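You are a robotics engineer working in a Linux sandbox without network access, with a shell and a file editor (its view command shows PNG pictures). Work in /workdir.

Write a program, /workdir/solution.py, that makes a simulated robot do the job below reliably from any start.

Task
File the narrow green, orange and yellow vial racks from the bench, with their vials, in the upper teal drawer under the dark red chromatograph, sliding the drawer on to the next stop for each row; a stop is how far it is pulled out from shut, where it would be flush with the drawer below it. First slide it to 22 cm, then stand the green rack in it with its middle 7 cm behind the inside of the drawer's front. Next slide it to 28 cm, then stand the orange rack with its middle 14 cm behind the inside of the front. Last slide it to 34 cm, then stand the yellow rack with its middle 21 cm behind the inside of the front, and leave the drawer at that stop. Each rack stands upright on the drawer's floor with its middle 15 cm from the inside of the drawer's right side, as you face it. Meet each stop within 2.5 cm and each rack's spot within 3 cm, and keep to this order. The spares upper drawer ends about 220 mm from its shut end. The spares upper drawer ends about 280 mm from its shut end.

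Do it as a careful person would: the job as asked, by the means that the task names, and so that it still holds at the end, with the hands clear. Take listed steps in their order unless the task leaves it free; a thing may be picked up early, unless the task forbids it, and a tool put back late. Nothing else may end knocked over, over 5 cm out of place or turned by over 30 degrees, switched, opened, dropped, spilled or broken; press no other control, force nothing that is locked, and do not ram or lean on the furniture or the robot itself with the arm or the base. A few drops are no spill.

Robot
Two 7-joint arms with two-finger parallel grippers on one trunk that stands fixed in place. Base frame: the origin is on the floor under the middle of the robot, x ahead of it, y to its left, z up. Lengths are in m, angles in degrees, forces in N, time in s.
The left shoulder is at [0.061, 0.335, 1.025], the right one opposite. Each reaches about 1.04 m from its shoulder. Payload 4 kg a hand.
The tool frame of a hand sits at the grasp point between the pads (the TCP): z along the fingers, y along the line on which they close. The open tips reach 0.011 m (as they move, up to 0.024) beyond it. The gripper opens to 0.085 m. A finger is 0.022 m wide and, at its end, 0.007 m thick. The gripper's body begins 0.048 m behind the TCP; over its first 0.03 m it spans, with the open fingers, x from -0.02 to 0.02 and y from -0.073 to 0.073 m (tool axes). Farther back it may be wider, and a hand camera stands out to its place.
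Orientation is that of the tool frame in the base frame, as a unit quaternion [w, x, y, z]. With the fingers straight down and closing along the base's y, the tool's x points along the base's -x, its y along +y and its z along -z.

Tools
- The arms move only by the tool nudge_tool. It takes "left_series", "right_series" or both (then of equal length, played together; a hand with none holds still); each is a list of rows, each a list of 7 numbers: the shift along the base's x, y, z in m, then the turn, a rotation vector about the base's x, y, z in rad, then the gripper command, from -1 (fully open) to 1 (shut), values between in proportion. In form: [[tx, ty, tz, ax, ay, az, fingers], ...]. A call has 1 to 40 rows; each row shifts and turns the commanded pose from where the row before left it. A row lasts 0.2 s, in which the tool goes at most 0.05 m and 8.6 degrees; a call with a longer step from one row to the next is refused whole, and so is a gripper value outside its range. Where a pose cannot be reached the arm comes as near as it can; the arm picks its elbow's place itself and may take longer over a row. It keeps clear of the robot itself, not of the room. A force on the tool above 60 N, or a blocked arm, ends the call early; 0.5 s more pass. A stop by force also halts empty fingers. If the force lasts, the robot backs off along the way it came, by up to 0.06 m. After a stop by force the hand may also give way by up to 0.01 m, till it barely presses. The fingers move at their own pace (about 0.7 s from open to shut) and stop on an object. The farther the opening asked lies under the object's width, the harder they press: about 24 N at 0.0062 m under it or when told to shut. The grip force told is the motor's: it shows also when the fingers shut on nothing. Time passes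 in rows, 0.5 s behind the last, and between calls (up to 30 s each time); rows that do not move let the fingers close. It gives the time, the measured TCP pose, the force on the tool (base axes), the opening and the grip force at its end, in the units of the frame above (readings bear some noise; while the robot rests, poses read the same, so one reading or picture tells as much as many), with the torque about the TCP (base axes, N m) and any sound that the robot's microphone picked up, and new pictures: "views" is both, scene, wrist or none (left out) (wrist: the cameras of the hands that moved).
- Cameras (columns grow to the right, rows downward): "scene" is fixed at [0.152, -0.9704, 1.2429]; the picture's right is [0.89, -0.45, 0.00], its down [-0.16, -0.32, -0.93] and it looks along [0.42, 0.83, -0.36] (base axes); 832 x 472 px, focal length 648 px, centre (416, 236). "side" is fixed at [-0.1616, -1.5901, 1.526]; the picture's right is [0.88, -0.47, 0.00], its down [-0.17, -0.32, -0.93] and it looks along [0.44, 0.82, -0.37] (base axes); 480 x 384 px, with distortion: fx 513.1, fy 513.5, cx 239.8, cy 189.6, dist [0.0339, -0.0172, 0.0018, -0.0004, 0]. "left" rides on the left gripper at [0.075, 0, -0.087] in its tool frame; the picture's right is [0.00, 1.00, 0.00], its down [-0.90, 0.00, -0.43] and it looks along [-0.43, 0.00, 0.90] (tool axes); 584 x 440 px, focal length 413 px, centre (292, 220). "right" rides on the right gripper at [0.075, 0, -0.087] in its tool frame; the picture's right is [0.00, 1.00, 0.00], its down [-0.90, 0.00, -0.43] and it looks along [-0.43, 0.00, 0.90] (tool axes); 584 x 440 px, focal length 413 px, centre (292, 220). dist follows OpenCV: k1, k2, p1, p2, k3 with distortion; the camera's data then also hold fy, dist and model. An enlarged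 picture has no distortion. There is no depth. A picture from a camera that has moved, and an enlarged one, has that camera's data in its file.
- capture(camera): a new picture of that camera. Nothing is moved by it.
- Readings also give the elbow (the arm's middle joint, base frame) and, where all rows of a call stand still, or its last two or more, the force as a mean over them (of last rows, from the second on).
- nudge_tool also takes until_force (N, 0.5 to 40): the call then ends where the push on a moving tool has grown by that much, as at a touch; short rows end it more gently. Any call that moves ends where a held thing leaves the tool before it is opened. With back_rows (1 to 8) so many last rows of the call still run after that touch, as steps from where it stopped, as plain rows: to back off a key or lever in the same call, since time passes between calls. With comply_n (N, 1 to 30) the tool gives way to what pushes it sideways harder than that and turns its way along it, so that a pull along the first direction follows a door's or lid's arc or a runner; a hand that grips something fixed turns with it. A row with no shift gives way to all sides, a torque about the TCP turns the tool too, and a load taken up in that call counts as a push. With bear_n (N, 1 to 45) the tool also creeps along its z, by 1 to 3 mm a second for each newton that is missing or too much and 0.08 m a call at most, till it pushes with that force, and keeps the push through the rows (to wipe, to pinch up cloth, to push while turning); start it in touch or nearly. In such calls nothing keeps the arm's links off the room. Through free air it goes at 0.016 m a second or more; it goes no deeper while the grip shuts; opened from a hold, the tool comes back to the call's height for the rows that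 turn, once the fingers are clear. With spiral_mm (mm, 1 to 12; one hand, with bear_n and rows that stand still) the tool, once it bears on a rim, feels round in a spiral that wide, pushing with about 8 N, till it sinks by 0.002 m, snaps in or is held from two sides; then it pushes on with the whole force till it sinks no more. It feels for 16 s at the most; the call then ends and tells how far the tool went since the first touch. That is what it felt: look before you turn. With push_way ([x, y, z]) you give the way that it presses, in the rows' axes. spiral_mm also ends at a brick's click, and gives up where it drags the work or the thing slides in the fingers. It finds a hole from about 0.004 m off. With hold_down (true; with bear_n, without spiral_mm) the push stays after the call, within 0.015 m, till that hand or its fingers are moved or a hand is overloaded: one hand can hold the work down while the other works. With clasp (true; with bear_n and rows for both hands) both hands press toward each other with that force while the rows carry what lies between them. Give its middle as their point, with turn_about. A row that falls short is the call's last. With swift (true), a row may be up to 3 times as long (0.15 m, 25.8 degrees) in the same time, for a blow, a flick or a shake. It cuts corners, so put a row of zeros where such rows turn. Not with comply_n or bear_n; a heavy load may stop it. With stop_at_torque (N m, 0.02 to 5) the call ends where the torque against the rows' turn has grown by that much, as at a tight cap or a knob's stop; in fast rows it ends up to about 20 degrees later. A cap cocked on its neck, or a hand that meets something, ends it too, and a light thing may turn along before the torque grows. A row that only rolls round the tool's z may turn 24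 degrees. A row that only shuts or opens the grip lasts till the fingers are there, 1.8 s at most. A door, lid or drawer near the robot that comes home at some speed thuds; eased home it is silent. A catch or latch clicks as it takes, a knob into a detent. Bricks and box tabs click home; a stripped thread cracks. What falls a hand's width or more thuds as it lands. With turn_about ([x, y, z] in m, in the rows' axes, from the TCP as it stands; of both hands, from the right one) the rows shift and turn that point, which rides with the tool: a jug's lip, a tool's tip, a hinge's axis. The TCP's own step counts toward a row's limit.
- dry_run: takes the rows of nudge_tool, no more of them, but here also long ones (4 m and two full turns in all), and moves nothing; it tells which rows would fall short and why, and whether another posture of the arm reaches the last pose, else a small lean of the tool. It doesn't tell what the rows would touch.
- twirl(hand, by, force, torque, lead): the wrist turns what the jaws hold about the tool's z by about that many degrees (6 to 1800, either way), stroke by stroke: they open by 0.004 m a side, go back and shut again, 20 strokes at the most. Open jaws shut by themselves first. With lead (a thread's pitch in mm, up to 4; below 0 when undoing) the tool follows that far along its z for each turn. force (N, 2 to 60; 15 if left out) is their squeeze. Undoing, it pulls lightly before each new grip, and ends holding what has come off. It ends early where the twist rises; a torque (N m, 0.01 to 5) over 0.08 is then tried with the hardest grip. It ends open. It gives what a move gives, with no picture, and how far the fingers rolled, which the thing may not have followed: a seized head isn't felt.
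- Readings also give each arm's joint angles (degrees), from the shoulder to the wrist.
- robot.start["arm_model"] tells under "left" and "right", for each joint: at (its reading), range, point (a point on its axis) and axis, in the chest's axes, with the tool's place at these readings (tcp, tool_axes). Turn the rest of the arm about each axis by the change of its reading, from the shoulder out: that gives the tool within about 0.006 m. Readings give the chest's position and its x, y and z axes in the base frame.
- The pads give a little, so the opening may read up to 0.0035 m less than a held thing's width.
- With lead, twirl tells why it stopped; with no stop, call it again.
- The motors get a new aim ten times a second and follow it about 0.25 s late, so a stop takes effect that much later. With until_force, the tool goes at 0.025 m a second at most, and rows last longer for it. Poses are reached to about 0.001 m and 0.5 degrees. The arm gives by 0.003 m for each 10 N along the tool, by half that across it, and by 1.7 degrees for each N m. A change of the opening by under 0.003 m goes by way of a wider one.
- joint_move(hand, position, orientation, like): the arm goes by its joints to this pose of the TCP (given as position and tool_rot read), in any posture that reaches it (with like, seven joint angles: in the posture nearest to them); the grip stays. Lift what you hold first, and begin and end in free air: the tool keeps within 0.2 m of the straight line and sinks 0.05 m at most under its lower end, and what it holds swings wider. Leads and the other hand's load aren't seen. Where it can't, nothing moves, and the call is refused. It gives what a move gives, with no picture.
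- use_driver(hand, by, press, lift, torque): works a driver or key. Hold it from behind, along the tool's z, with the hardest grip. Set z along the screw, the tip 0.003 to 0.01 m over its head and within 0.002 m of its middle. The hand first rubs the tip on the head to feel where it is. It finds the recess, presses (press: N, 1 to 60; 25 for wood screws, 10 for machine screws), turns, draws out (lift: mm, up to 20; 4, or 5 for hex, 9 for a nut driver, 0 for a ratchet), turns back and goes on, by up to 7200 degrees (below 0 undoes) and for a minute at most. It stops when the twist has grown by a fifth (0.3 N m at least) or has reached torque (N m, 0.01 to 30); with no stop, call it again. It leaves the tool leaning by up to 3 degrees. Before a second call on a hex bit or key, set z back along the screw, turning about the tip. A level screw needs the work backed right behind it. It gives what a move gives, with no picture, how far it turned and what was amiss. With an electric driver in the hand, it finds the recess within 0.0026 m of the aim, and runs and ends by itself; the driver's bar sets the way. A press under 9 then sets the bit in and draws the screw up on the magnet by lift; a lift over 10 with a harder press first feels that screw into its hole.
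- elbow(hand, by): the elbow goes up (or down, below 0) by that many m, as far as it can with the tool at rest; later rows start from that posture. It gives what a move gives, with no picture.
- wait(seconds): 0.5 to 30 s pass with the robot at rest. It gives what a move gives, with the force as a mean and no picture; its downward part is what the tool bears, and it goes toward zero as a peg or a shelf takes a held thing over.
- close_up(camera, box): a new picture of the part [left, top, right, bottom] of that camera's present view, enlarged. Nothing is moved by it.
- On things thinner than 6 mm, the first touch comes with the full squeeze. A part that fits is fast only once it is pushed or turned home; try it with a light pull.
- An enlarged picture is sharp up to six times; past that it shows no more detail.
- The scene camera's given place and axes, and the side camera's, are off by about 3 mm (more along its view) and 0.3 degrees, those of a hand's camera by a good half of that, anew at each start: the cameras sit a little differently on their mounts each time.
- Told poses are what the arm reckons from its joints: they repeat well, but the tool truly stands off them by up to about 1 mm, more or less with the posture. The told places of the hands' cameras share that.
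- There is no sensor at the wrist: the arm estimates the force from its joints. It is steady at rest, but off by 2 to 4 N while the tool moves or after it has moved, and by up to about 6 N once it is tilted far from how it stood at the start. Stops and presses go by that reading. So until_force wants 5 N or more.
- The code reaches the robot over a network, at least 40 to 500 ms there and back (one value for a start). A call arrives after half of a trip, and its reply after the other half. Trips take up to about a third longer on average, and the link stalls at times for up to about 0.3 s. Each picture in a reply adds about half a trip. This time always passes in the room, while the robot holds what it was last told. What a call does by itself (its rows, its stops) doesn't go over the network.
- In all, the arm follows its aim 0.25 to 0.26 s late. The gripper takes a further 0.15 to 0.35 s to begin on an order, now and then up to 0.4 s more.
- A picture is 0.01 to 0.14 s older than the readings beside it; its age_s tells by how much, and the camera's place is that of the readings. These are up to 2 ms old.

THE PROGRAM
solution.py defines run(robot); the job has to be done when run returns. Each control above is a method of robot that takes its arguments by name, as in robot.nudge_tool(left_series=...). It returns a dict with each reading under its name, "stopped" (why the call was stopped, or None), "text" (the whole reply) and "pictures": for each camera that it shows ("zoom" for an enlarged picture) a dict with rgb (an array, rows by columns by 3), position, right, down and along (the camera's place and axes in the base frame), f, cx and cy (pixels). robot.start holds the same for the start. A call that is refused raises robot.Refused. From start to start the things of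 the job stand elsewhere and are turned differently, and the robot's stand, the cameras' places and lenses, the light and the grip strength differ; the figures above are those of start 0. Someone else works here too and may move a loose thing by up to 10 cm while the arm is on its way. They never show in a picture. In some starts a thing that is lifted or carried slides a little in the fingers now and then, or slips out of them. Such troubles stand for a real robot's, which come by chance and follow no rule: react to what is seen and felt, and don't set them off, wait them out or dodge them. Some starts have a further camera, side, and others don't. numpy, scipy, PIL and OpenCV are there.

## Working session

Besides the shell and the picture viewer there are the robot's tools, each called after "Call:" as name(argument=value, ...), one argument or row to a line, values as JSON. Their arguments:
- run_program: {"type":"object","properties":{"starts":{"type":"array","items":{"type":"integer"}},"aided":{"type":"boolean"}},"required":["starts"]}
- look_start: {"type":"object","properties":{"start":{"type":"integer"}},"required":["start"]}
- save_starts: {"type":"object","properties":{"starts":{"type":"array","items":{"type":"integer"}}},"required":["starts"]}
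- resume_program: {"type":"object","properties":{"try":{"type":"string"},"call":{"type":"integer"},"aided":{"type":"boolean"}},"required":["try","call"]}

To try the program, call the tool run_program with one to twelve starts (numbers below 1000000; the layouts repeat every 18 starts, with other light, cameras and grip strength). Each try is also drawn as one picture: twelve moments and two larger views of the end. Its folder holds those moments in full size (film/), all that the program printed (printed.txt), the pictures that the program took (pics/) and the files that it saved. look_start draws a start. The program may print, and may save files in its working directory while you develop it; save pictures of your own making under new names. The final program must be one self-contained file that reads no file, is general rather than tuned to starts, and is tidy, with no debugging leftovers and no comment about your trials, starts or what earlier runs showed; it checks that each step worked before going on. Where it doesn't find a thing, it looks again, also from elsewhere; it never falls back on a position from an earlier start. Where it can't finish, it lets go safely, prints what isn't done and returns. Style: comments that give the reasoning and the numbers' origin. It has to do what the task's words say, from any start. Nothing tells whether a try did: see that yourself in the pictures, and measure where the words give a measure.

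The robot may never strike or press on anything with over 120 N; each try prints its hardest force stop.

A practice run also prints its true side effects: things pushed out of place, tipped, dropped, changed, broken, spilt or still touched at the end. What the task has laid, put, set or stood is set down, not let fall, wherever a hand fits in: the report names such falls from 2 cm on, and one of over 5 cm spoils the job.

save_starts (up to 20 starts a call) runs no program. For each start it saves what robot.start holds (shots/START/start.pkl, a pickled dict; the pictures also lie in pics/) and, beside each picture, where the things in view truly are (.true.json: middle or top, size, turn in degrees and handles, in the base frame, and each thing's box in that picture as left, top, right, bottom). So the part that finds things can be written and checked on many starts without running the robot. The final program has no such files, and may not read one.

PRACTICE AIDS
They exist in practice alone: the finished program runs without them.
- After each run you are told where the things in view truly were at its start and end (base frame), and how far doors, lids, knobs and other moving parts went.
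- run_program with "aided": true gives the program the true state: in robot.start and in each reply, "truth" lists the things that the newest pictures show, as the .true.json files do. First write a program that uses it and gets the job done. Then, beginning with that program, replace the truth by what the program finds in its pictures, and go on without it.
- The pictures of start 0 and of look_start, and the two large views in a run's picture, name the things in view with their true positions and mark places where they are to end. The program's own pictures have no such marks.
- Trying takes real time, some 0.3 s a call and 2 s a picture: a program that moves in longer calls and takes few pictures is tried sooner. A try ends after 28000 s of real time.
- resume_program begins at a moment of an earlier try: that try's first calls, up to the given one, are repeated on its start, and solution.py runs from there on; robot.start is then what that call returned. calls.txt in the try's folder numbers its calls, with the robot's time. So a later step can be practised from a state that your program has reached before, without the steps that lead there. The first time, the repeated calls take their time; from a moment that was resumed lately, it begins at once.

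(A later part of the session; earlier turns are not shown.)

Call:
run_program(
  starts=[20,26,27,29,32,33,34,35],
  aided=true,
)

```text
start 20: the program ran to its end; ended at 338 s after 178 calls; force stops 0; side effects: none; picture: runs/008_start20/film.png
truly, at the start (base frame, m): spares upper drawer middle [0.86, 0.339, 0.734], slid to 0.08 (shut 0.0, open 0.36); vial rack middle [0.806, 0.226, 0.885], turned 0.0 degrees; vial rack middle [0.83, 0.06, 0.885], turned -90.0 degrees; vial rack middle [0.83, -0.08, 0.885], turned -90.0 degrees; flame chromatograph flame key middle [0.777, 0.341, 1.187], slid to -0.0 (shut 0.0, open 0.002); flame chromatograph start key middle [0.777, 0.341, 1.217], slid to -0.0 (shut 0.0, open 0.002); flame chromatograph cool key middle [0.777, 0.297, 1.187], slid to -0.0 (shut 0.0, open 0.002); flame chromatograph stop key middle [0.777, 0.297, 1.217], slid to -0.0 (shut 0.0, open 0.002); flame chromatograph power switch middle [0.775, 0.319, 0.944], turned to 20.0 degrees (shut 0.0, open 20.0); flame chromatograph oven door middle [0.797, 0.592, 1.106], turned to 0.0 degrees (shut 0.0, open 105.0); autosampler vial middle [0.784, 0.216, 0.896], turned -90.0 degrees
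truly, at the end (base frame, m): spares upper drawer middle [0.603, 0.339, 0.734], slid to 0.3373 (shut 0.0, open 0.36); vial rack middle [0.515, 0.146, 0.718], turned -92.0 degrees; spares upper drawer top [0.673, 0.339, 0.708], turned -90.0 degrees; vial rack middle [0.578, 0.151, 0.718], turned 90.0 degrees; vial rack middle [0.659, 0.146, 0.718], turned -90.0 degrees
truly, parts that move: spares upper drawer slides from 0 (shut) to 360 (open) mm: 80 at the start, 77.6 to 337.3 on the way, 337.3 at the end; flame chromatograph flame key slides from 0 (shut) to 2 (open) mm: -0 at the start, -0 to -0 on the way, -0 at the end; flame chromatograph start key slides from 0 (shut) to 2 (open) mm: -0 at the start, -0 to -0 on the way, -0 at the end; flame chromatograph cool key slides from 0 (shut) to 2 (open) mm: -0 at the start, -0 to -0 on the way, -0 at the end; flame chromatograph stop key slides from 0 (shut) to 2 (open) mm: -0 at the start, -0 to -0 on the way, -0 at the end; flame chromatograph power switch turns from 0 (shut) to 20 (open) degrees: 20 at the start, 20 to 20 on the way, 20 at the end; flame chromatograph oven door turns from 0 (shut) to 105 (open) degrees: 0 at the start, 0 to 0 on the way, 0 at the end; spares lower drawer slides from 0 (shut) to 360 (open) mm: 0 at the start, 0 to 0 on the way, 0 at the end
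The drawer stands 8.1 cm out.
Setback: the left hand did not get through: stopped in row 1 (left hand): the held thing left the tool; the commanded pose is now the measured one.
cpu 8

start 26: the program ran to its end; ended at 321 s after 163 calls; force stops 0; side effects: none; picture: runs/008_start26/film.png
truly, at the start (base frame, m): spares upper drawer middle [0.91, 0.089, 0.734], slid to 0.08 (shut 0.0, open 0.36); vial rack middle [0.872, -0.043, 0.885], turned 0.0 degrees; spares upper drawer top [0.98, 0.089, 0.708], turned -90.0 degrees; vial rack middle [0.88, -0.19, 0.885], turned -90.0 degrees; vial rack middle [0.88, -0.33, 0.885], turned -90.0 degrees
truly, at the end (base frame, m): spares upper drawer middle [0.651, 0.089, 0.734], slid to 0.3386 (shut 0.0, open 0.36); vial rack middle [0.567, -0.105, 0.718], turned 90.0 degrees; spares upper drawer top [0.721, 0.089, 0.708], turned -90.0 degrees; vial rack middle [0.635, -0.104, 0.718], turned -90.0 degrees; vial rack middle [0.707, -0.106, 0.718], turned 91.0 degrees
truly, parts that move: spares upper drawer slides from 0 (shut) to 360 (open) mm: 80 at the start, 80 to 338.6 on the way, 338.6 at the end; flame chromatograph power switch turns from 0 (shut) to 20 (open) degrees: 20 at the start, 20 to 20 on the way, 20 at the end; flame chromatograph oven door turns from 0 (shut) to 105 (open) degrees: 0 at the start, 0 to 0 on the way, 0 at the end; flame chromatograph flame key slides from 0 (shut) to 2 (open) mm: -0 at the start, -0 to -0 on the way, -0 at the end; flame chromatograph cool key slides from 0 (shut) to 2 (open) mm: -0 at the start, -0 to -0 on the way, -0 at the end; flame chromatograph start key slides from 0 (shut) to 2 (open) mm: -0 at the start, -0 to -0 on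 the way, -0 at the end; flame chromatograph stop key slides from 0 (shut) to 2 (open) mm: -0 at the start, -0 to -0 on the way, -0 at the end; spares lower drawer slides from 0 (shut) to 360 (open) mm: 0 at the start, 0 to 0 on the way, 0 at the end
The drawer stands 8.1 cm out.
cpu 8

start 27: the program ran to its end; ended at 317 s after 140 calls; force stops 0; side effects: none; picture: runs/008_start27/film.png
truly, at the start (base frame, m): spares upper drawer middle [0.71, -0.111, 0.734], slid to 0.08 (shut 0.0, open 0.36); vial rack middle [0.684, -0.279, 0.885], turned 0.0 degrees; spares upper drawer top [0.78, -0.111, 0.708], turned -90.0 degrees; vial rack middle [0.68, -0.39, 0.885], turned -90.0 degrees; vial rack middle [0.68, -0.53, 0.885], turned -90.0 degrees; flame chromatograph flame key middle [0.627, -0.109, 1.187], slid to -0.0 (shut 0.0, open 0.002); flame chromatograph cool key middle [0.627, -0.153, 1.187], slid to -0.0 (shut 0.0, open 0.002); flame chromatograph start key middle [0.627, -0.109, 1.217], slid to -0.0 (shut 0.0, open 0.002); flame chromatograph stop key middle [0.627, -0.153, 1.217], slid to -0.0 (shut 0.0, open 0.002); flame chromatograph power switch middle [0.625, -0.131, 0.944], turned to 20.0 degrees (shut 0.0, open 20.0); flame chromatograph oven door middle [0.647, 0.143, 1.106], turned to 0.0 degrees (shut 0.0, open 105.0); autosampler vial middle [0.669, -0.486, 0.896], turned -180.0 degrees; autosampler vial middle [0.669, -0.434, 0.896], turned -180.0 degrees; autosampler vial middle [0.669, -0.412, 0.896], turned -180.0 degrees; autosampler vial middle [0.669, -0.574, 0.896], turned -180.0 degrees; autosampler vial middle [0.691, -0.486, 0.896], turned -180.0 degrees
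truly, at the end (base frame, m): spares upper drawer middle [0.453, -0.111, 0.734], slid to 0.3372 (shut 0.0, open 0.36); vial rack middle [0.368, -0.307, 0.718], turned 90.0 degrees; spares upper drawer top [0.523, -0.111, 0.708], turned -90.0 degrees; vial rack middle [0.439, -0.301, 0.718], turned -90.0 degrees; vial rack middle [0.68, -0.53, 0.885], turned -90.0 degrees; flame chromatograph cool key middle [0.627, -0.153, 1.187], slid to -0.0 (shut 0.0, open 0.002); flame chromatograph stop key middle [0.627, -0.153, 1.217], slid to -0.0 (shut 0.0, open 0.002); flame chromatograph flame key middle [0.627, -0.109, 1.187], slid to -0.0 (shut 0.0, open 0.002); flame chromatograph start key middle [0.627, -0.109, 1.217], slid to -0.0 (shut 0.0, open 0.002); autosampler vial middle [0.669, -0.486, 0.896], turned -180.0 degrees; autosampler vial middle [0.691, -0.486, 0.896], turned -180.0 degrees; autosampler vial middle [0.691, -0.53, 0.896], turned -180.0 degrees; autosampler vial middle [0.691, -0.552, 0.896], turned -180.0 degrees; autosampler vial middle [0.669, -0.574, 0.896], turned -180.0 degrees; autosampler vial middle [0.766, -0.269, 0.897], turned -90.0 degrees; autosampler vial middle [0.787, -0.292, 0.897], turned -90.0 degrees
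truly, parts that move: spares upper drawer slides from 0 (shut) to 360 (open) mm: 80 at the start, 80 to 337.2 on the way, 337.2 at the end; flame chromatograph flame key slides from 0 (shut) to 2 (open) mm: -0 at the start, -0 to -0 on the way, -0 at the end; flame chromatograph cool key slides from 0 (shut) to 2 (open) mm: -0 at the start, -0 to -0 on the way, -0 at the end; flame chromatograph start key slides from 0 (shut) to 2 (open) mm: -0 at the start, -0 to -0 on the way, -0 at the end; flame chromatograph stop key slides from 0 (shut) to 2 (open) mm: -0 at the start, -0 to -0 on the way, -0 at the end; flame chromatograph power switch turns from 0 (shut) to 20 (open) degrees: 20 at the start, 20 to 20 on the way, 20 at the end; flame chromatograph oven door turns from 0 (shut) to 105 (open) degrees: 0 at the start, 0 to 0 on the way, 0 at the end
The drawer stands 8.4 cm out.
Setback: no hand gets at the yellow rack.
Setback: no hand gets at the yellow rack.
Setback: no hand gets at the yellow rack.
Setback: no hand gets at the yellow rack.
Setback: no hand gets at the yellow rack.
Setback: no hand gets at the yellow rack.
Setback: no hand gets at the yellow rack.
Setback: no hand gets at the yellow rack.
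Setback: no hand gets at the yellow rack.
Setback: no hand gets at the yellow rack.
Stopped: ten goes were not enough. Not done: file the yellow rack; take the hands clear.
cpu 130

start 29: the program ran to its end; ended at 291 s after 165 calls; force stops 0; side effects: none; picture: runs/008_start29/film.png
truly, at the start (base frame, m): spares upper drawer middle [0.71, 0.489, 0.734], slid to 0.08 (shut 0.0, open 0.36); vial rack middle [0.669, 0.313, 0.885], turned 0.0 degrees; vial rack middle [0.68, 0.21, 0.885], turned -90.0 degrees; vial rack middle [0.68, 0.07, 0.885], turned -90.0 degrees; flame chromatograph cool key middle [0.627, 0.447, 1.187], slid to -0.0 (shut 0.0, open 0.002); flame chromatograph stop key middle [0.627, 0.447, 1.217], slid to -0.0 (shut 0.0, open 0.002); flame chromatograph flame key middle [0.627, 0.491, 1.187], slid to -0.0 (shut 0.0, open 0.002); flame chromatograph start key middle [0.627, 0.491, 1.217], slid to -0.0 (shut 0.0, open 0.002); flame chromatograph power switch middle [0.625, 0.469, 0.944], turned to 20.0 degrees (shut 0.0, open 20.0); autosampler vial middle [0.669, 0.026, 0.896], turned 180.0 degrees; autosampler vial middle [0.669, 0.114, 0.896], turned 180.0 degrees; autosampler vial middle [0.691, 0.048, 0.896], turned 180.0 degrees; autosampler vial middle [0.691, 0.07, 0.896], turned 180.0 degrees; autosampler vial middle [0.669, 0.166, 0.896], turned 180.0 degrees; autosampler vial middle [0.691, 0.114, 0.896], turned 180.0 degrees; autosampler vial middle [0.669, 0.188, 0.896], turned 180.0 degrees
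truly, at the end (base frame, m): spares upper drawer middle [0.451, 0.489, 0.734], slid to 0.3392 (shut 0.0, open 0.36); vial rack middle [0.363, 0.298, 0.718], turned -90.0 degrees; spares upper drawer top [0.521, 0.489, 0.708], turned -90.0 degrees; vial rack middle [0.43, 0.296, 0.718], turned -88.0 degrees; vial rack middle [0.68, 0.07, 0.885], turned -90.0 degrees; autosampler vial middle [0.352, 0.32, 0.729], turned 180.0 degrees; flame chromatograph power switch middle [0.625, 0.469, 0.944], turned to 20.0 degrees (shut 0.0, open 20.0); autosampler vial middle [0.352, 0.298, 0.729], turned 180.0 degrees; autosampler vial middle [0.441, 0.296, 0.729], turned -178.0 degrees; flame chromatograph oven door middle [0.647, 0.742, 1.106], turned to 0.0 degrees (shut 0.0, open 105.0); autosampler vial middle [0.42, 0.273, 0.729], turned -178.0 degrees; autosampler vial middle [0.375, 0.254, 0.729], turned -180.0 degrees
truly, parts that move: spares upper drawer slides from 0 (shut) to 360 (open) mm: 80 at the start, 80 to 353.5 on the way, 339.2 at the end; flame chromatograph cool key slides from 0 (shut) to 2 (open) mm: -0 at the start, -0 to -0 on the way, -0 at the end; flame chromatograph stop key slides from 0 (shut) to 2 (open) mm: -0 at the start, -0 to -0 on the way, -0 at the end; flame chromatograph flame key slides from 0 (shut) to 2 (open) mm: -0 at the start, -0 to -0 on the way, -0 at the end; flame chromatograph start key slides from 0 (shut) to 2 (open) mm: -0 at the start, -0 to -0 on the way, -0 at the end; flame chromatograph power switch turns from 0 (shut) to 20 (open) degrees: 20 at the start, 20 to 20 on the way, 20 at the end; flame chromatograph oven door turns from 0 (shut) to 105 (open) degrees: 0 at the start, 0 to 0 on the way, 0 at the end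; documents upper drawer key turns from 0 (shut) to 90 (open) degrees: -0 at the start, -0 to -0 on the way, -0 at the end
The drawer stands 8.6 cm out.
Setback: the left hand did not get through: stopped in row 8 (left hand): the force on the tool changed by as much as was asked; the commanded pose now lies on the row's line, as far along as the tool got.
Setback: the left hand did not get through: stopped in row 8 (left hand): the force on the tool changed by as much as was asked; the commanded pose now lies on the row's line, as far along as the tool got.
Setback: the left hand did not get through: stopped in row 8 (left hand): the force on the tool changed by as much as was asked; the commanded pose now lies on the row's line, as far along as the tool got.
Setback: the left hand did not get through: stopped in row 8 (left hand): the force on the tool changed by as much as was asked; the commanded pose now lies on the row's line, as far along as the tool got.
Setback: the left hand did not get through: stopped in row 8 (left hand): the force on the tool changed by as much as was asked; the commanded pose now lies on the row's line, as far along as the tool got.
Setback: the left hand did not get through: stopped in row 8 (left hand): the force on the tool changed by as much as was asked; the commanded pose now lies on the row's line, as far along as the tool got.
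Stopped: ten goes were not enough. Not done: slide the drawer to 34 cm; file the yellow rack; take the hands clear.
cpu 6

start 32: the program ran to its end; ended at 272 s after 143 calls; force stops 0; side effects: none; picture: runs/008_start32/film.png
truly, at the start (base frame, m): spares upper drawer middle [0.81, 0.089, 0.734], slid to 0.08 (shut 0.0, open 0.36); vial rack middle [0.781, -0.033, 0.885], turned 0.0 degrees; spares upper drawer top [0.88, 0.089, 0.708], turned -90.0 degrees; vial rack middle [0.78, -0.19, 0.885], turned -90.0 degrees; vial rack middle [0.78, -0.33, 0.885], turned -90.0 degrees; autosampler vial middle [0.769, -0.286, 0.896], turned -180.0 degrees; autosampler vial middle [0.769, -0.234, 0.896], turned -180.0 degrees; autosampler vial middle [0.769, -0.212, 0.896], turned -180.0 degrees; flame chromatograph power switch middle [0.725, 0.069, 0.944], turned to 20.0 degrees (shut 0.0, open 20.0); autosampler vial middle [0.769, -0.374, 0.896], turned -180.0 degrees; autosampler vial middle [0.791, -0.286, 0.896], turned -180.0 degrees; autosampler vial middle [0.791, -0.33, 0.896], turned -180.0 degrees; autosampler vial middle [0.791, -0.352, 0.896], turned -180.0 degrees; autosampler vial middle [0.791, -0.19, 0.896], turned -180.0 degrees; flame chromatograph oven door middle [0.747, 0.343, 1.106], turned to 0.0 degrees (shut 0.0, open 105.0); flame chromatograph flame key middle [0.727, 0.091, 1.187], slid to -0.0 (shut 0.0, open 0.002)
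truly, at the end (base frame, m): spares upper drawer middle [0.55, 0.089, 0.734], slid to 0.3398 (shut 0.0, open 0.36); vial rack middle [0.466, -0.101, 0.718], turned 90.0 degrees; spares upper drawer top [0.62, 0.089, 0.708], turned -90.0 degrees; vial rack middle [0.533, -0.105, 0.718], turned 90.0 degrees; vial rack middle [0.601, -0.1, 0.718], turned -90.0 degrees
truly, parts that move: spares upper drawer slides from 0 (shut) to 360 (open) mm: 80 at the start, 80 to 339.8 on the way, 339.8 at the end; flame chromatograph power switch turns from 0 (shut) to 20 (open) degrees: 20 at the start, 20 to 20 on the way, 20 at the end; flame chromatograph oven door turns from 0 (shut) to 105 (open) degrees: 0 at the start, 0 to 0 on the way, 0 at the end; flame chromatograph flame key slides from 0 (shut) to 2 (open) mm: -0 at the start, -0 to -0 on the way, -0 at the end; flame chromatograph start key slides from 0 (shut) to 2 (open) mm: -0 at the start, -0 to -0 on the way, -0 at the end; flame chromatograph cool key slides from 0 (shut) to 2 (open) mm: -0 at the start, -0 to -0 on the way, -0 at the end; flame chromatograph stop key slides from 0 (shut) to 2 (open) mm: -0 at the start, -0 to -0 on the way, -0 at the end; documents upper drawer key turns from 0 (shut) to 90 (open) degrees: -0 at the start, -0 to -0 on the way, -0 at the end
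The drawer stands 8.3 cm out.
cpu 6

start 33: the program ran to its end; ended at 323 s after 179 calls; force stops 0; side effects: none; picture: runs/008_start33/film.png
truly, at the start (base frame, m): spares upper drawer middle [0.91, 0.189, 0.734], slid to 0.08 (shut 0.0, open 0.36); vial rack middle [0.873, 0.047, 0.885], turned 0.0 degrees; spares upper drawer top [0.98, 0.189, 0.708], turned -90.0 degrees; vial rack middle [0.88, -0.09, 0.885], turned -90.0 degrees; vial rack middle [0.88, -0.23, 0.885], turned -90.0 degrees; flame chromatograph flame key middle [0.827, 0.191, 1.187], slid to -0.0 (shut 0.0, open 0.002); flame chromatograph start key middle [0.827, 0.191, 1.217], slid to -0.0 (shut 0.0, open 0.002); flame chromatograph cool key middle [0.827, 0.147, 1.187], slid to -0.0 (shut 0.0, open 0.002); flame chromatograph stop key middle [0.827, 0.147, 1.217], slid to -0.0 (shut 0.0, open 0.002)
truly, at the end (base frame, m): spares upper drawer middle [0.65, 0.189, 0.734], slid to 0.3399 (shut 0.0, open 0.36); vial rack middle [0.567, -0.007, 0.718], turned 90.0 degrees; spares upper drawer top [0.72, 0.189, 0.708], turned -90.0 degrees; vial rack middle [0.636, -0.006, 0.718], turned -90.0 degrees; vial rack middle [0.703, -0.005, 0.718], turned -90.0 degrees
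truly, parts that move: spares upper drawer slides from 0 (shut) to 360 (open) mm: 80 at the start, 80 to 339.9 on the way, 339.9 at the end; flame chromatograph flame key slides from 0 (shut) to 2 (open) mm: -0 at the start, -0 to -0 on the way, -0 at the end; flame chromatograph start key slides from 0 (shut) to 2 (open) mm: -0 at the start, -0 to -0 on the way, -0 at the end; flame chromatograph cool key slides from 0 (shut) to 2 (open) mm: -0 at the start, -0 to -0 on the way, -0 at the end; flame chromatograph stop key slides from 0 (shut) to 2 (open) mm: -0 at the start, -0 to -0 on the way, -0 at the end; flame chromatograph oven door turns from 0 (shut) to 105 (open) degrees: 0 at the start, 0 to 0 on the way, 0 at the end; flame chromatograph power switch turns from 0 (shut) to 20 (open) degrees: 20 at the start, 20 to 20 on the way, 20 at the end; documents upper drawer key turns from 0 (shut) to 90 (open) degrees: -0 at the start, -0 to -0 on the way, -0 at the end
The drawer stands 8.1 cm out.
cpu 8

start 34: the program ran to its end; ended at 116 s after 65 calls; force stops 0; side effects: none; picture: runs/008_start34/film.png
truly, at the start (base frame, m): spares upper drawer middle [0.76, -0.061, 0.734], slid to 0.08 (shut 0.0, open 0.36); vial rack middle [0.726, -0.176, 0.885], turned 0.0 degrees; vial rack middle [0.73, -0.34, 0.885], turned -90.0 degrees; vial rack middle [0.73, -0.48, 0.885], turned -90.0 degrees; autosampler vial middle [0.719, -0.436, 0.896], turned 180.0 degrees; autosampler vial middle [0.719, -0.384, 0.896], turned 180.0 degrees; autosampler vial middle [0.719, -0.362, 0.896], turned 180.0 degrees; autosampler vial middle [0.741, -0.436, 0.896], turned 180.0 degrees; autosampler vial middle [0.719, -0.524, 0.896],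 turned 180.0 degrees; autosampler vial middle [0.741, -0.48, 0.896], turned 180.0 degrees; autosampler vial middle [0.741, -0.34, 0.896], turned 180.0 degrees; autosampler vial middle [0.741, -0.502, 0.896], turned 180.0 degrees; flame chromatograph power switch middle [0.675, -0.081, 0.944], turned to 20.0 degrees (shut 0.0, open 20.0); autosampler vial middle [0.704, -0.187, 0.896], turned -90.0 degrees; autosampler vial middle [0.726, -0.187, 0.896], turned -90.0 degrees; flame chromatograph oven door middle [0.697, 0.192, 1.106], turned to 0.0 degrees (shut 0.0, open 105.0)
truly, at the end (base frame, m): spares upper drawer middle [0.621, -0.061, 0.734], slid to 0.2192 (shut 0.0, open 0.36); vial rack middle [0.726, -0.176, 0.885], turned 0.0 degrees; spares upper drawer top [0.691, -0.061, 0.708], turned -90.0 degrees; vial rack middle [0.73, -0.34, 0.885], turned -90.0 degrees; vial rack middle [0.73, -0.48, 0.885], turned -90.0 degrees; flame chromatograph cool key middle [0.677, -0.103, 1.187], slid to -0.0 (shut 0.0, open 0.002); flame chromatograph stop key middle [0.677, -0.103, 1.217], slid to -0.0 (shut 0.0, open 0.002); flame chromatograph flame key middle [0.677, -0.059, 1.187], slid to -0.0 (shut 0.0, open 0.002); flame chromatograph start key middle [0.677, -0.059, 1.217], slid to -0.0 (shut 0.0, open 0.002); autosampler vial middle [0.719, -0.362, 0.896], turned 180.0 degrees; autosampler vial middle [0.719, -0.384, 0.896], turned 180.0 degrees; autosampler vial middle [0.741, -0.34, 0.896], turned 180.0 degrees; autosampler vial middle [0.719, -0.436, 0.896], turned 180.0 degrees; autosampler vial middle [0.741, -0.436, 0.896], turned 180.0 degrees; autosampler vial middle [0.741, -0.48, 0.896], turned 180.0 degrees; autosampler vial middle [0.741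, -0.502, 0.896], turned 180.0 degrees
truly, parts that move: spares upper drawer slides from 0 (shut) to 360 (open) mm: 80 at the start, 80 to 219.2 on the way, 219.2 at the end; flame chromatograph power switch turns from 0 (shut) to 20 (open) degrees: 20 at the start, 20 to 20 on the way, 20 at the end; flame chromatograph oven door turns from 0 (shut) to 105 (open) degrees: 0 at the start, 0 to 0 on the way, 0 at the end; flame chromatograph flame key slides from 0 (shut) to 2 (open) mm: -0 at the start, -0 to -0 on the way, -0 at the end; flame chromatograph start key slides from 0 (shut) to 2 (open) mm: -0 at the start, -0 to -0 on the way, -0 at the end; flame chromatograph cool key slides from 0 (shut) to 2 (open) mm: -0 at the start, -0 to -0 on the way, -0 at the end; flame chromatograph stop key slides from 0 (shut) to 2 (open) mm: -0 at the start, -0 to -0 on the way, -0 at the end
The drawer stands 8.1 cm out.
Setback: no hand gets at the green rack.
Setback: no hand gets at the green rack.
Setback: no hand gets at the green rack.
Setback: no hand gets at the green rack.
Setback: no hand gets at the green rack.
Setback: no hand gets at the green rack.
Setback: no hand gets at the green rack.
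Setback: no hand gets at the green rack.
Setback: no hand gets at the green rack.
Setback: no hand gets at the green rack.
Stopped: ten goes were not enough. Not done: file the green rack; slide the drawer to 28 cm; file the orange rack; slide the drawer to 34 cm; file the yellow rack; take the hands clear.
cpu 46

start 35: the program ran to its end; ended at 267 s after 150 calls; force stops 0; side effects: none; picture: runs/008_start35/film.png
truly, at the start (base frame, m): spares upper drawer middle [0.848, -0.227, 0.734], slid to 0.08 (shut 0.0, open 0.36); vial rack middle [0.719, -0.292, 0.885], turned -45.0 degrees; vial rack middle [0.629, -0.403, 0.885], turned -135.0 degrees; vial rack middle [0.53, -0.502, 0.885], turned -135.0 degrees; autosampler vial middle [0.491, -0.525, 0.896], turned 135.0 degrees; autosampler vial middle [0.523, -0.525, 0.896], turned 135.0 degrees; autosampler vial middle [0.538, -0.51, 0.896], turned 135.0 degrees; autosampler vial middle [0.554, -0.463, 0.896], turned 135.0 degrees; autosampler vial middle [0.569, -0.479, 0.896], turned 135.0 degrees; autosampler vial middle [0.59, -0.426, 0.896], turned 135.0 degrees; autosampler vial middle [0.606, -0.411, 0.896], turned 135.0 degrees; autosampler vial middle [0.637, -0.411, 0.896], turned 135.0 degrees; flame chromatograph cool key middle [0.759, -0.198, 1.187], slid to -0.0 (shut 0.0, open 0.002); flame chromatograph flame key middle [0.79, -0.167, 1.187], slid to -0.0 (shut 0.0, open 0.002); flame chromatograph stop key middle [0.759, -0.198, 1.217], slid to -0.0 (shut 0.0, open 0.002); flame chromatograph start key middle [0.79, -0.167, 1.217], slid to -0.0 (shut 0.0, open 0.002)
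truly, at the end (base frame, m): spares upper drawer middle [0.664, -0.043, 0.734], slid to 0.3398 (shut 0.0, open 0.36); vial rack middle [0.464, -0.12, 0.718], turned 45.0 degrees; spares upper drawer top [0.714, -0.093, 0.708], turned -135.0 degrees; vial rack middle [0.515, -0.171, 0.718], turned -135.0 degrees; vial rack middle [0.565, -0.22, 0.718], turned -135.0 degrees; mouse mat middle [0.528, -0.762, 0.876], turned -135.0 degrees; documents upper drawer key middle [0.212, -0.7, 0.806], turned to -0.0 degrees (shut 0.0, open 90.0); computer mouse middle [0.516, -0.813, 0.897], turned -110.0 degrees; documents upper drawer middle [0.34, -0.817, 0.734], slid to 0.022 (shut 0.0, open 0.36)
truly, parts that move: spares upper drawer slides from 0 (shut) to 360 (open) mm: 80 at the start, 80 to 339.8 on the way, 339.8 at the end; flame chromatograph cool key slides from 0 (shut) to 2 (open) mm: -0 at the start, -0 to -0 on the way, -0 at the end; flame chromatograph flame key slides from 0 (shut) to 2 (open) mm: -0 at the start, -0 to -0 on the way, -0 at the end; flame chromatograph stop key slides from 0 (shut) to 2 (open) mm: -0 at the start, -0 to -0 on the way, -0 at the end; flame chromatograph start key slides from 0 (shut) to 2 (open) mm: -0 at the start, -0 to -0 on the way, -0 at the end; flame chromatograph power switch turns from 0 (shut) to 20 (open) degrees: 20 at the start, 20 to 20 on the way, 20 at the end; documents upper drawer key turns from 0 (shut) to 90 (open) degrees: -0 at the start, -0 to -0 on the way, -0 at the end; documents upper drawer slides from 0 (shut) to 360 (open) mm: 22 at the start, 22 to 22 on the way, 22 at the end
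The drawer stands 8.1 cm out.
cpu 6
```

```bash
cd /workdir; echo 20; grep -B7 -A14 Setback runs/008_start20/log.txt | cut -c1-190; echo 29;  sed -n '/file the orange/,$p' runs/008_start29/log.txt | head -36 | cut -c1-170
```

```text
20
145 PIC left [0.3373, ([0.515, 0.146, 0.718], -92.0, 0), ([0.578, 0.151, 0.718], 90.0, 0), ([0.661, 0.164, 0.718], -91.0, 0)]
   fit yellow [ 0.0015 -0.0005  0.3164 -0.655 ] [0.0001 0.     0.0874 0.057 ] 0.93 [0.6619 0.1645 0.7211]
146 283.1 l 2 [0.6614, 0.1678, 0.7747] [10, 59, -12, 64, 12, 59, 69] 0.0581 [-0.1, 0.3, 0.0] 
147 285.7 l 7 [0.6611, 0.1681, 0.7323] [10, 62, -12, 64, 13, 55, 68] 0.0581 [-0.1, 1.3, 2.2] 
148 288.0 l 2 [0.6613, 0.168, 0.7327] [10, 62, -12, 64, 13, 55, 68] 0.044 [0.3, 1.2, 1.4] 
149 289.2 l 2 [0.6614, 0.1678, 0.7489] [10, 61, -12, 64, 13, 56, 68] 0.044 [0.6, 1.2, -1.1] 
150 290.4 l 1 [0.6628, 0.1672, 0.7523] [10, 60, -12, 64, 13, 56, 68] 0.0116 [-1.5, 1.9, 0.8] stopped in row 1 (left hand): the held thing left the tool; the commanded pose is now the measure
Setback: the left hand did not get through: stopped in row 1 (left hand): the held thing left the tool; the commanded pose is now the measured one.
151 292.0 l 2 [0.6629, 0.1671, 0.7523] [10, 60, -12, 64, 13, 56, 68] 0.024 [-0.5, 2.5, 0.2] 
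152 295.0 l 11 [0.6626, 0.1675, 0.9417] [10, 49, -14, 52, 11, 80, 70] 0.024 [0.9, 0.9, -2.0] 
154 298.8 l 13 [0.5707, 0.1529, 1.0024] [25, 27, 6, 79, 0, 65, -19] 0.0853 [0.4, 0.1, -1.6] 
155 PIC left [0.3373, ([0.515, 0.146, 0.718], -92.0, 0), ([0.578, 0.151, 0.718], 90.0, 0), ([0.653, 0.164, 0.718], -91.0, 0)]
   fit green [ 0.0003 -0.0019  0.244   0.2999] [0.0003 0.0003 0.4585 0.3237] 0.54 [0.5165 0.146  0.7163]
   fit orange [ 0.0002 -0.0001 -0.0546  0.0107] [0.0002 0.0002 0.2177 0.0903] 0.91 [0.579  0.1503 0.7179]
   fit yellow [-0.0003  0.0008 -0.0422 -0.0917] [0.0002 0.0003 0.1758 0.1141] 0.92 [0.6551 0.1628 0.7185]
157 303.2 l 13 [0.6545, 0.163, 0.7749] [8, 58, -16, 65, 16, 59, 66] 0.0581 [-0.2, 0.9, 2.1] 
158 PIC left [0.3373, ([0.515, 0.146, 0.718], -92.0, 0), ([0.578, 0.151, 0.718], 90.0, 0), ([0.653, 0.164, 0.718], -91.0, 0)]
   fit yellow [ 0.0032  0.0014 -0.1251 -0.6473] [0.0001 0.0001 0.0909 0.0588] 0.92 [0.6536 0.1645 0.7211]
159 304.9 l 2 [0.6533, 0.1657, 0.7747] [8, 58, -16, 66, 16, 58, 66] 0.0581 [-0.9, -1.0, -0.7] 
160 307.5 l 7 [0.6531, 0.1656, 0.7324] [8, 62, -15, 67, 17, 54, 66] 0.0581 [-0.4, 1.2, 1.8] 
161 309.8 l 2 [0.6531, 0.1654, 0.7327] [8, 62, -15, 67, 17, 54, 66] 0.044 [-0.5, 2.0, 1.6] 
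162 311.1 l 2 [0.6528, 0.1654, 0.7486] [8, 60, -16, 66, 16, 55, 66] 0.044 [0.1, 0.5, -2.0] 
29
Done: file the orange rack.
95 164.4 l 12 [0.3288, 0.6283, 0.9029] [-22, 24, 38, 110, -21, 52, -19] 0.0404 [0.5, 0.0, 0.6] 
96 167.5 l 9 [0.3295, 0.6286, 0.8431] [-25, 31, 35, 114, -29, 43, -13] 0.0404 [0.3, 0.4, 0.1] 
97 169.3 l 2 [0.3304, 0.6284, 0.8432] [-24, 31, 35, 113, -28, 43, -14] 0.0184 [2.1, 0.0, 1.0] 
98 172.2 l 9 [0.2737, 0.6284, 0.8433] [-29, 28, 36, 120, -27, 40, -7] 0.018 [2.3, 0.3, -0.4] 
99 174.6 l 2 [0.2732, 0.6283, 0.8428] [-30, 28, 35, 120, -28, 40, -6] 0.04 [-1.2, 0.3, -0.1] 
100 176.0 l 4 [0.2726, 0.6286, 0.9033] [-26, 21, 40, 116, -20, 50, -13] 0.04 [-0.6, 1.6, -0.3] 
102 177.9 l 6 [0.2731, 0.6289, 0.9029] [-31, 20, 32, 114, -14, 50, 16] 0.0848 [-0.7, 0.3, 0.0] 
103 182.7 l 21 [0.335, 0.3385, 1.0467] [-18, 12, -6, 98, -9, 91, 111] 0.0848 [0.7, 0.6, -0.9] 
104 PIC left [0.3349, ([0.367, 0.298, 0.718], -90.0, 0), ([0.435, 0.296, 0.718], -88.0, 0), ([0.68, 0.07, 0.885], -90.0, 0)]
   fit teal [0.3509] [0.0002] 0.53 [0.2617 0.4892 0.818 ]
106 187.9 l 21 [0.2607, 0.6287, 0.9023] [-33, 19, 30, 115, -13, 49, 15] 0.0404 [0.2, -0.3, 1.2] 
107 189.7 l 6 [0.2607, 0.6291, 0.9031] [-27, 20, 40, 116, -20, 49, -12] 0.0404 [-0.1, 0.0, -0.4] 
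108 192.6 l 9 [0.2621, 0.629, 0.8583] [-31, 25, 36, 120, -25, 42, -6] 0.0404 [2.3, 0.2, 0.4] stopped in row 8 (left hand): the force on the tool changed by as much as was
Setback: the left hand did not get through: stopped in row 8 (left hand): the force on the tool changed by as much as was asked; the commanded pose now lies on the row's 
109 194.4 l 6 [0.2613, 0.6292, 0.9411] [-25, 16, 41, 113, -15, 56, -16] 0.0404 [-0.3, 0.3, 0.6] 
111 195.6 l 2 [0.2593, 0.6295, 0.9031] [-27, 20, 40, 117, -19, 49, -12] 0.0404 [-0.4, 0.6, -0.2] 
112 198.5 l 9 [0.2607, 0.6292, 0.86] [-31, 25, 36, 120, -25, 41, -7] 0.0404 [0.0, -0.2, -0.6] stopped in row 8 (left hand): the force on the tool changed by as much as wa
Setback: the left hand did not get through: stopped in row 8 (left hand): the force on the tool changed by as much as was asked; the commanded pose now lies on the row's 
113 200.3 l 6 [0.26, 0.6286, 0.941] [-25, 16, 41, 113, -15, 55, -17] 0.0404 [0.2, 0.0, 0.9] 
115 201.5 l 2 [0.26, 0.6295, 0.9032] [-27, 20, 39, 117, -19, 49, -13] 0.0404 [-0.5, 0.9, 0.6] 
116 204.6 l 9 [0.2607, 0.6291, 0.8433] [-32, 26, 34, 121, -27, 39, -5] 0.0404 [0.3, 0.4, 1.2] 
117 206.2 l 2 [0.2609, 0.6292, 0.8446] [-32, 26, 34, 121, -26, 39, -6] 0.018 [1.3, 0.7, 3.6] 
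118 207.4 l 3 [0.2688, 0.6291, 0.8446] [-30, 27, 35, 120, -26, 39, -8] 0.018 [-2.8, 0.6, 5.1] 
119 209.4 l 2 [0.269, 0.6291, 0.8447] [-30, 27, 35, 120, -25, 40, -8] 0.04 [-0.1, 0.9, 0.3] 
120 210.9 l 4 [0.2707, 0.6293, 0.9041] [-26, 20, 39, 116, -19, 49, -14] 0.04 [0.6, 0.1, 0.3] 
122 212.8 l 6 [0.2718, 0.6288, 0.9029] [-31, 20, 30, 115, -13, 49, 15] 0.0853 [-0.3, 0.5, 1.1] 
123 217.6 l 21 [0.3292, 0.3387, 1.0476] [-20, 11, -7, 99, -9, 92, 112] 0.0853 [0.6, -0.8, -1.2] 
124 PIC left [0.34, ([0.362, 0.298, 0.718], -90.0, 0), ([0.43, 0.296, 0.718], -88.0, 0), ([0.68, 0.07, 0.885], -90.0, 0)]
   fit teal [0.356] [0.0002] 0.53 [0.2566 0.4892 0.818 ]
126 222.8 l 21 [0.2555, 0.6287, 0.9032] [-34, 18, 30, 116, -12, 48, 14] 0.04 [0.2, -0.9, -0.2] 
127 224.6 l 6 [0.2551, 0.6293, 0.9032] [-30, 19, 37, 117, -18, 48, -13] 0.04 [-0.3, 0.7, 0.5] 
128 227.5 l 9 [0.2562, 0.6288, 0.8594] [-33, 24, 33, 121, -23, 41, -8] 0.04 [-0.6, 0.6, 0.2] stopped in row 8 (left hand): the force on the tool changed by as much as was
Setback: the left hand did not get through: stopped in row 8 (left hand): the force on the tool changed by as much as was asked; the commanded pose now lies on the row's 
129 229.3 l 6 [0.2553, 0.6289, 0.9416] [-28, 15, 38, 114, -13, 55, -17] 0.04 [0.4, -0.1, -0.4] 
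131 230.5 l 2 [0.2546, 0.6297, 0.9035] [-29, 19, 37, 117, -17, 48, -14] 0.04 [0.7, 0.9, 1.2] 
```

```bash
cd /workdir && echo 27; grep -B1 'The drawer stands' runs/008_start27/log.txt | head -1; sed -n '/34 cm/,$p' runs/008_start27/log.txt | head -12 | cut -c1-190; echo 34; grep -B1 'The drawer stands' runs/008_start34/log.txt | head -1; sed -n '/22 cm/,$p' runs/008_start34/log.txt | head -10 | cut -c1-190; grep -h JOINT runs/008_*/log.txt | head -12; grep -c DRY runs/008_*/log.txt
```

```text
27
   fit teal [ 0.6008 -0.1092  0.0631  0.0838] [0.0003 0.0003 0.0445 0.0004] 0.51 [ 0.5261 -0.1092  0.818 ]
Done: slide the drawer to 34 cm.
109 187.6 l 17 [0.4529, 0.3359, 1.0998] [-20, 13, -24, 84, 5, 85, -4] 0.0853 [-0.2, 0.4, -1.1] 
110 190.1 l 9 [0.3384, 0.6113, 1.1006] [-47, 11, -1, 84, 0, 85, 0] 0.0853 [-0.4, 0.8, 0.3] 
112 193.2 r 11 [0.6288, -0.4077, 1.1989] [-22, 21, -20, 59, 5, 77, 4] 0.0853 [-1.3, -2.1, -0.4] 
113 PIC right [0.3372, ([0.368, -0.307, 0.718], 90.0, 0), ([0.439, -0.301, 0.718], -90.0, 0), ([0.68, -0.53, 0.885], -90.0, 0)]
   fit green [-0.0018 -0.005   0.4145  0.0303] [0.0008 0.0006 0.992  0.1029] 0.62 [ 0.3732 -0.3055  0.7178]
   fit orange [-0.0041 -0.0032 -0.9713  0.0121] [0.0007 0.0006 0.922  0.1   ] 0.73 [ 0.4439 -0.3001  0.7179]
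   fit yellow [ 0.0016  0.0006  0.0125 -0.1203] [0.0003 0.0002 0.2254 0.1356] 0.98 [ 0.6826 -0.5272  0.8857]
   fit blue [-0.0031  0.0021  0.0297 -0.0176] [0.0002 0.0002 0.2516 0.0847] 0.96 [ 0.8028 -0.2566  0.8851]
Setback: no hand gets at the yellow rack.
115 207.1 r 2 [0.6285, -0.4081, 1.1988] [-22, 21, -20, 59, 5, 77, 4] 0.0853 [-0.3, -1.2, 0.6] 
116 PIC right [0.3372, ([0.368, -0.307, 0.718], 90.0, 0), ([0.439, -0.301, 0.718], -90.0, 0), ([0.68, -0.53, 0.885], -90.0, 0)]
34
   fit teal [ 0.6507 -0.0626  0.176   0.0811] [0.0003 0.0004 0.0381 0.0003] 0.51 [ 0.5786 -0.0628  0.818 ]
Done: slide the drawer to 22 cm.
37 66.8 r 12 [0.6344, -0.362, 1.1964] [-21, 15, -24, 71, 6, 63, -1] 0.0848 [-1.0, 1.6, -1.8] 
38 PIC right [0.2192, ([0.726, -0.176, 0.885], 0.0, 0), ([0.73, -0.34, 0.885], -90.0, 0), ([0.73, -0.48, 0.885], -90.0, 0)]
   fit green [-0.001  -0.0018 -1.0169 -0.0965] [0.0002 0.0003 0.3157 0.1217] 0.98 [ 0.7255 -0.1737  0.8856]
   fit orange [-0.0009  0.0013 -0.154  -0.8715] [0.0002 0.0002 0.2529 0.3843] 0.98 [ 0.7284 -0.3383  0.8892]
   fit yellow [ 0.0015  0.0006 -0.2329 -0.1361] [0.0004 0.0002 0.2635 0.1598] 0.93 [ 0.7289 -0.4789  0.8858]
   fit blue [ 0.0033  0.0034  0.1006 -0.0841] [0.0003 0.0003 0.2908 0.104 ] 0.95 [ 0.8496 -0.2073  0.8855]
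Setback: no hand gets at the green rack.
40 72.7 r 2 [0.6343, -0.3619, 1.1964] [-21, 15, -24, 71, 6, 63, -1] 0.0848 [-1.3, 1.4, -1.8] 
41 PIC right [0.2192, ([0.726, -0.176, 0.885], 0.0, 0), ([0.73, -0.34, 0.885], -90.0, 0), ([0.73, -0.48, 0.885], -90.0, 0)]
23 47.4 JOINT r [0.3361, -0.6109, 1.1009] [-44, 11, 3, 84, -1, 85, 2] None
24 52.7 JOINT r [0.3358, -0.6119, 1.1001] [-42, 11, 4, 84, 0, 85, 2] None
143 260.8 JOINT l [0.337, 0.6124, 1.0999] [-44, 11, 2, 84, 0, 85, 1] None
179 322.9 JOINT r [0.3352, -0.6102, 1.0993] [-44, 11, 2, 84, -1, 85, 2] None
13 24.9 JOINT r [0.3368, -0.6113, 1.0998] [-44, 11, 2, 84, 0, 85, 1] None
110 195.7 JOINT r [0.3359, -0.61, 1.1014] [-44, 11, 2, 84, 0, 85, 1] None
127 230.3 JOINT l [0.3357, 0.6124, 1.1021] [-45, 11, 1, 83, -1, 86, 2] None
runs/008_start20/log.txt:0
runs/008_start26/log.txt:0
runs/008_start27/log.txt:0
runs/008_start29/log.txt:0
runs/008_start32/log.txt:0
runs/008_start33/log.txt:0
runs/008_start34/log.txt:0
runs/008_start35/log.txt:0
```

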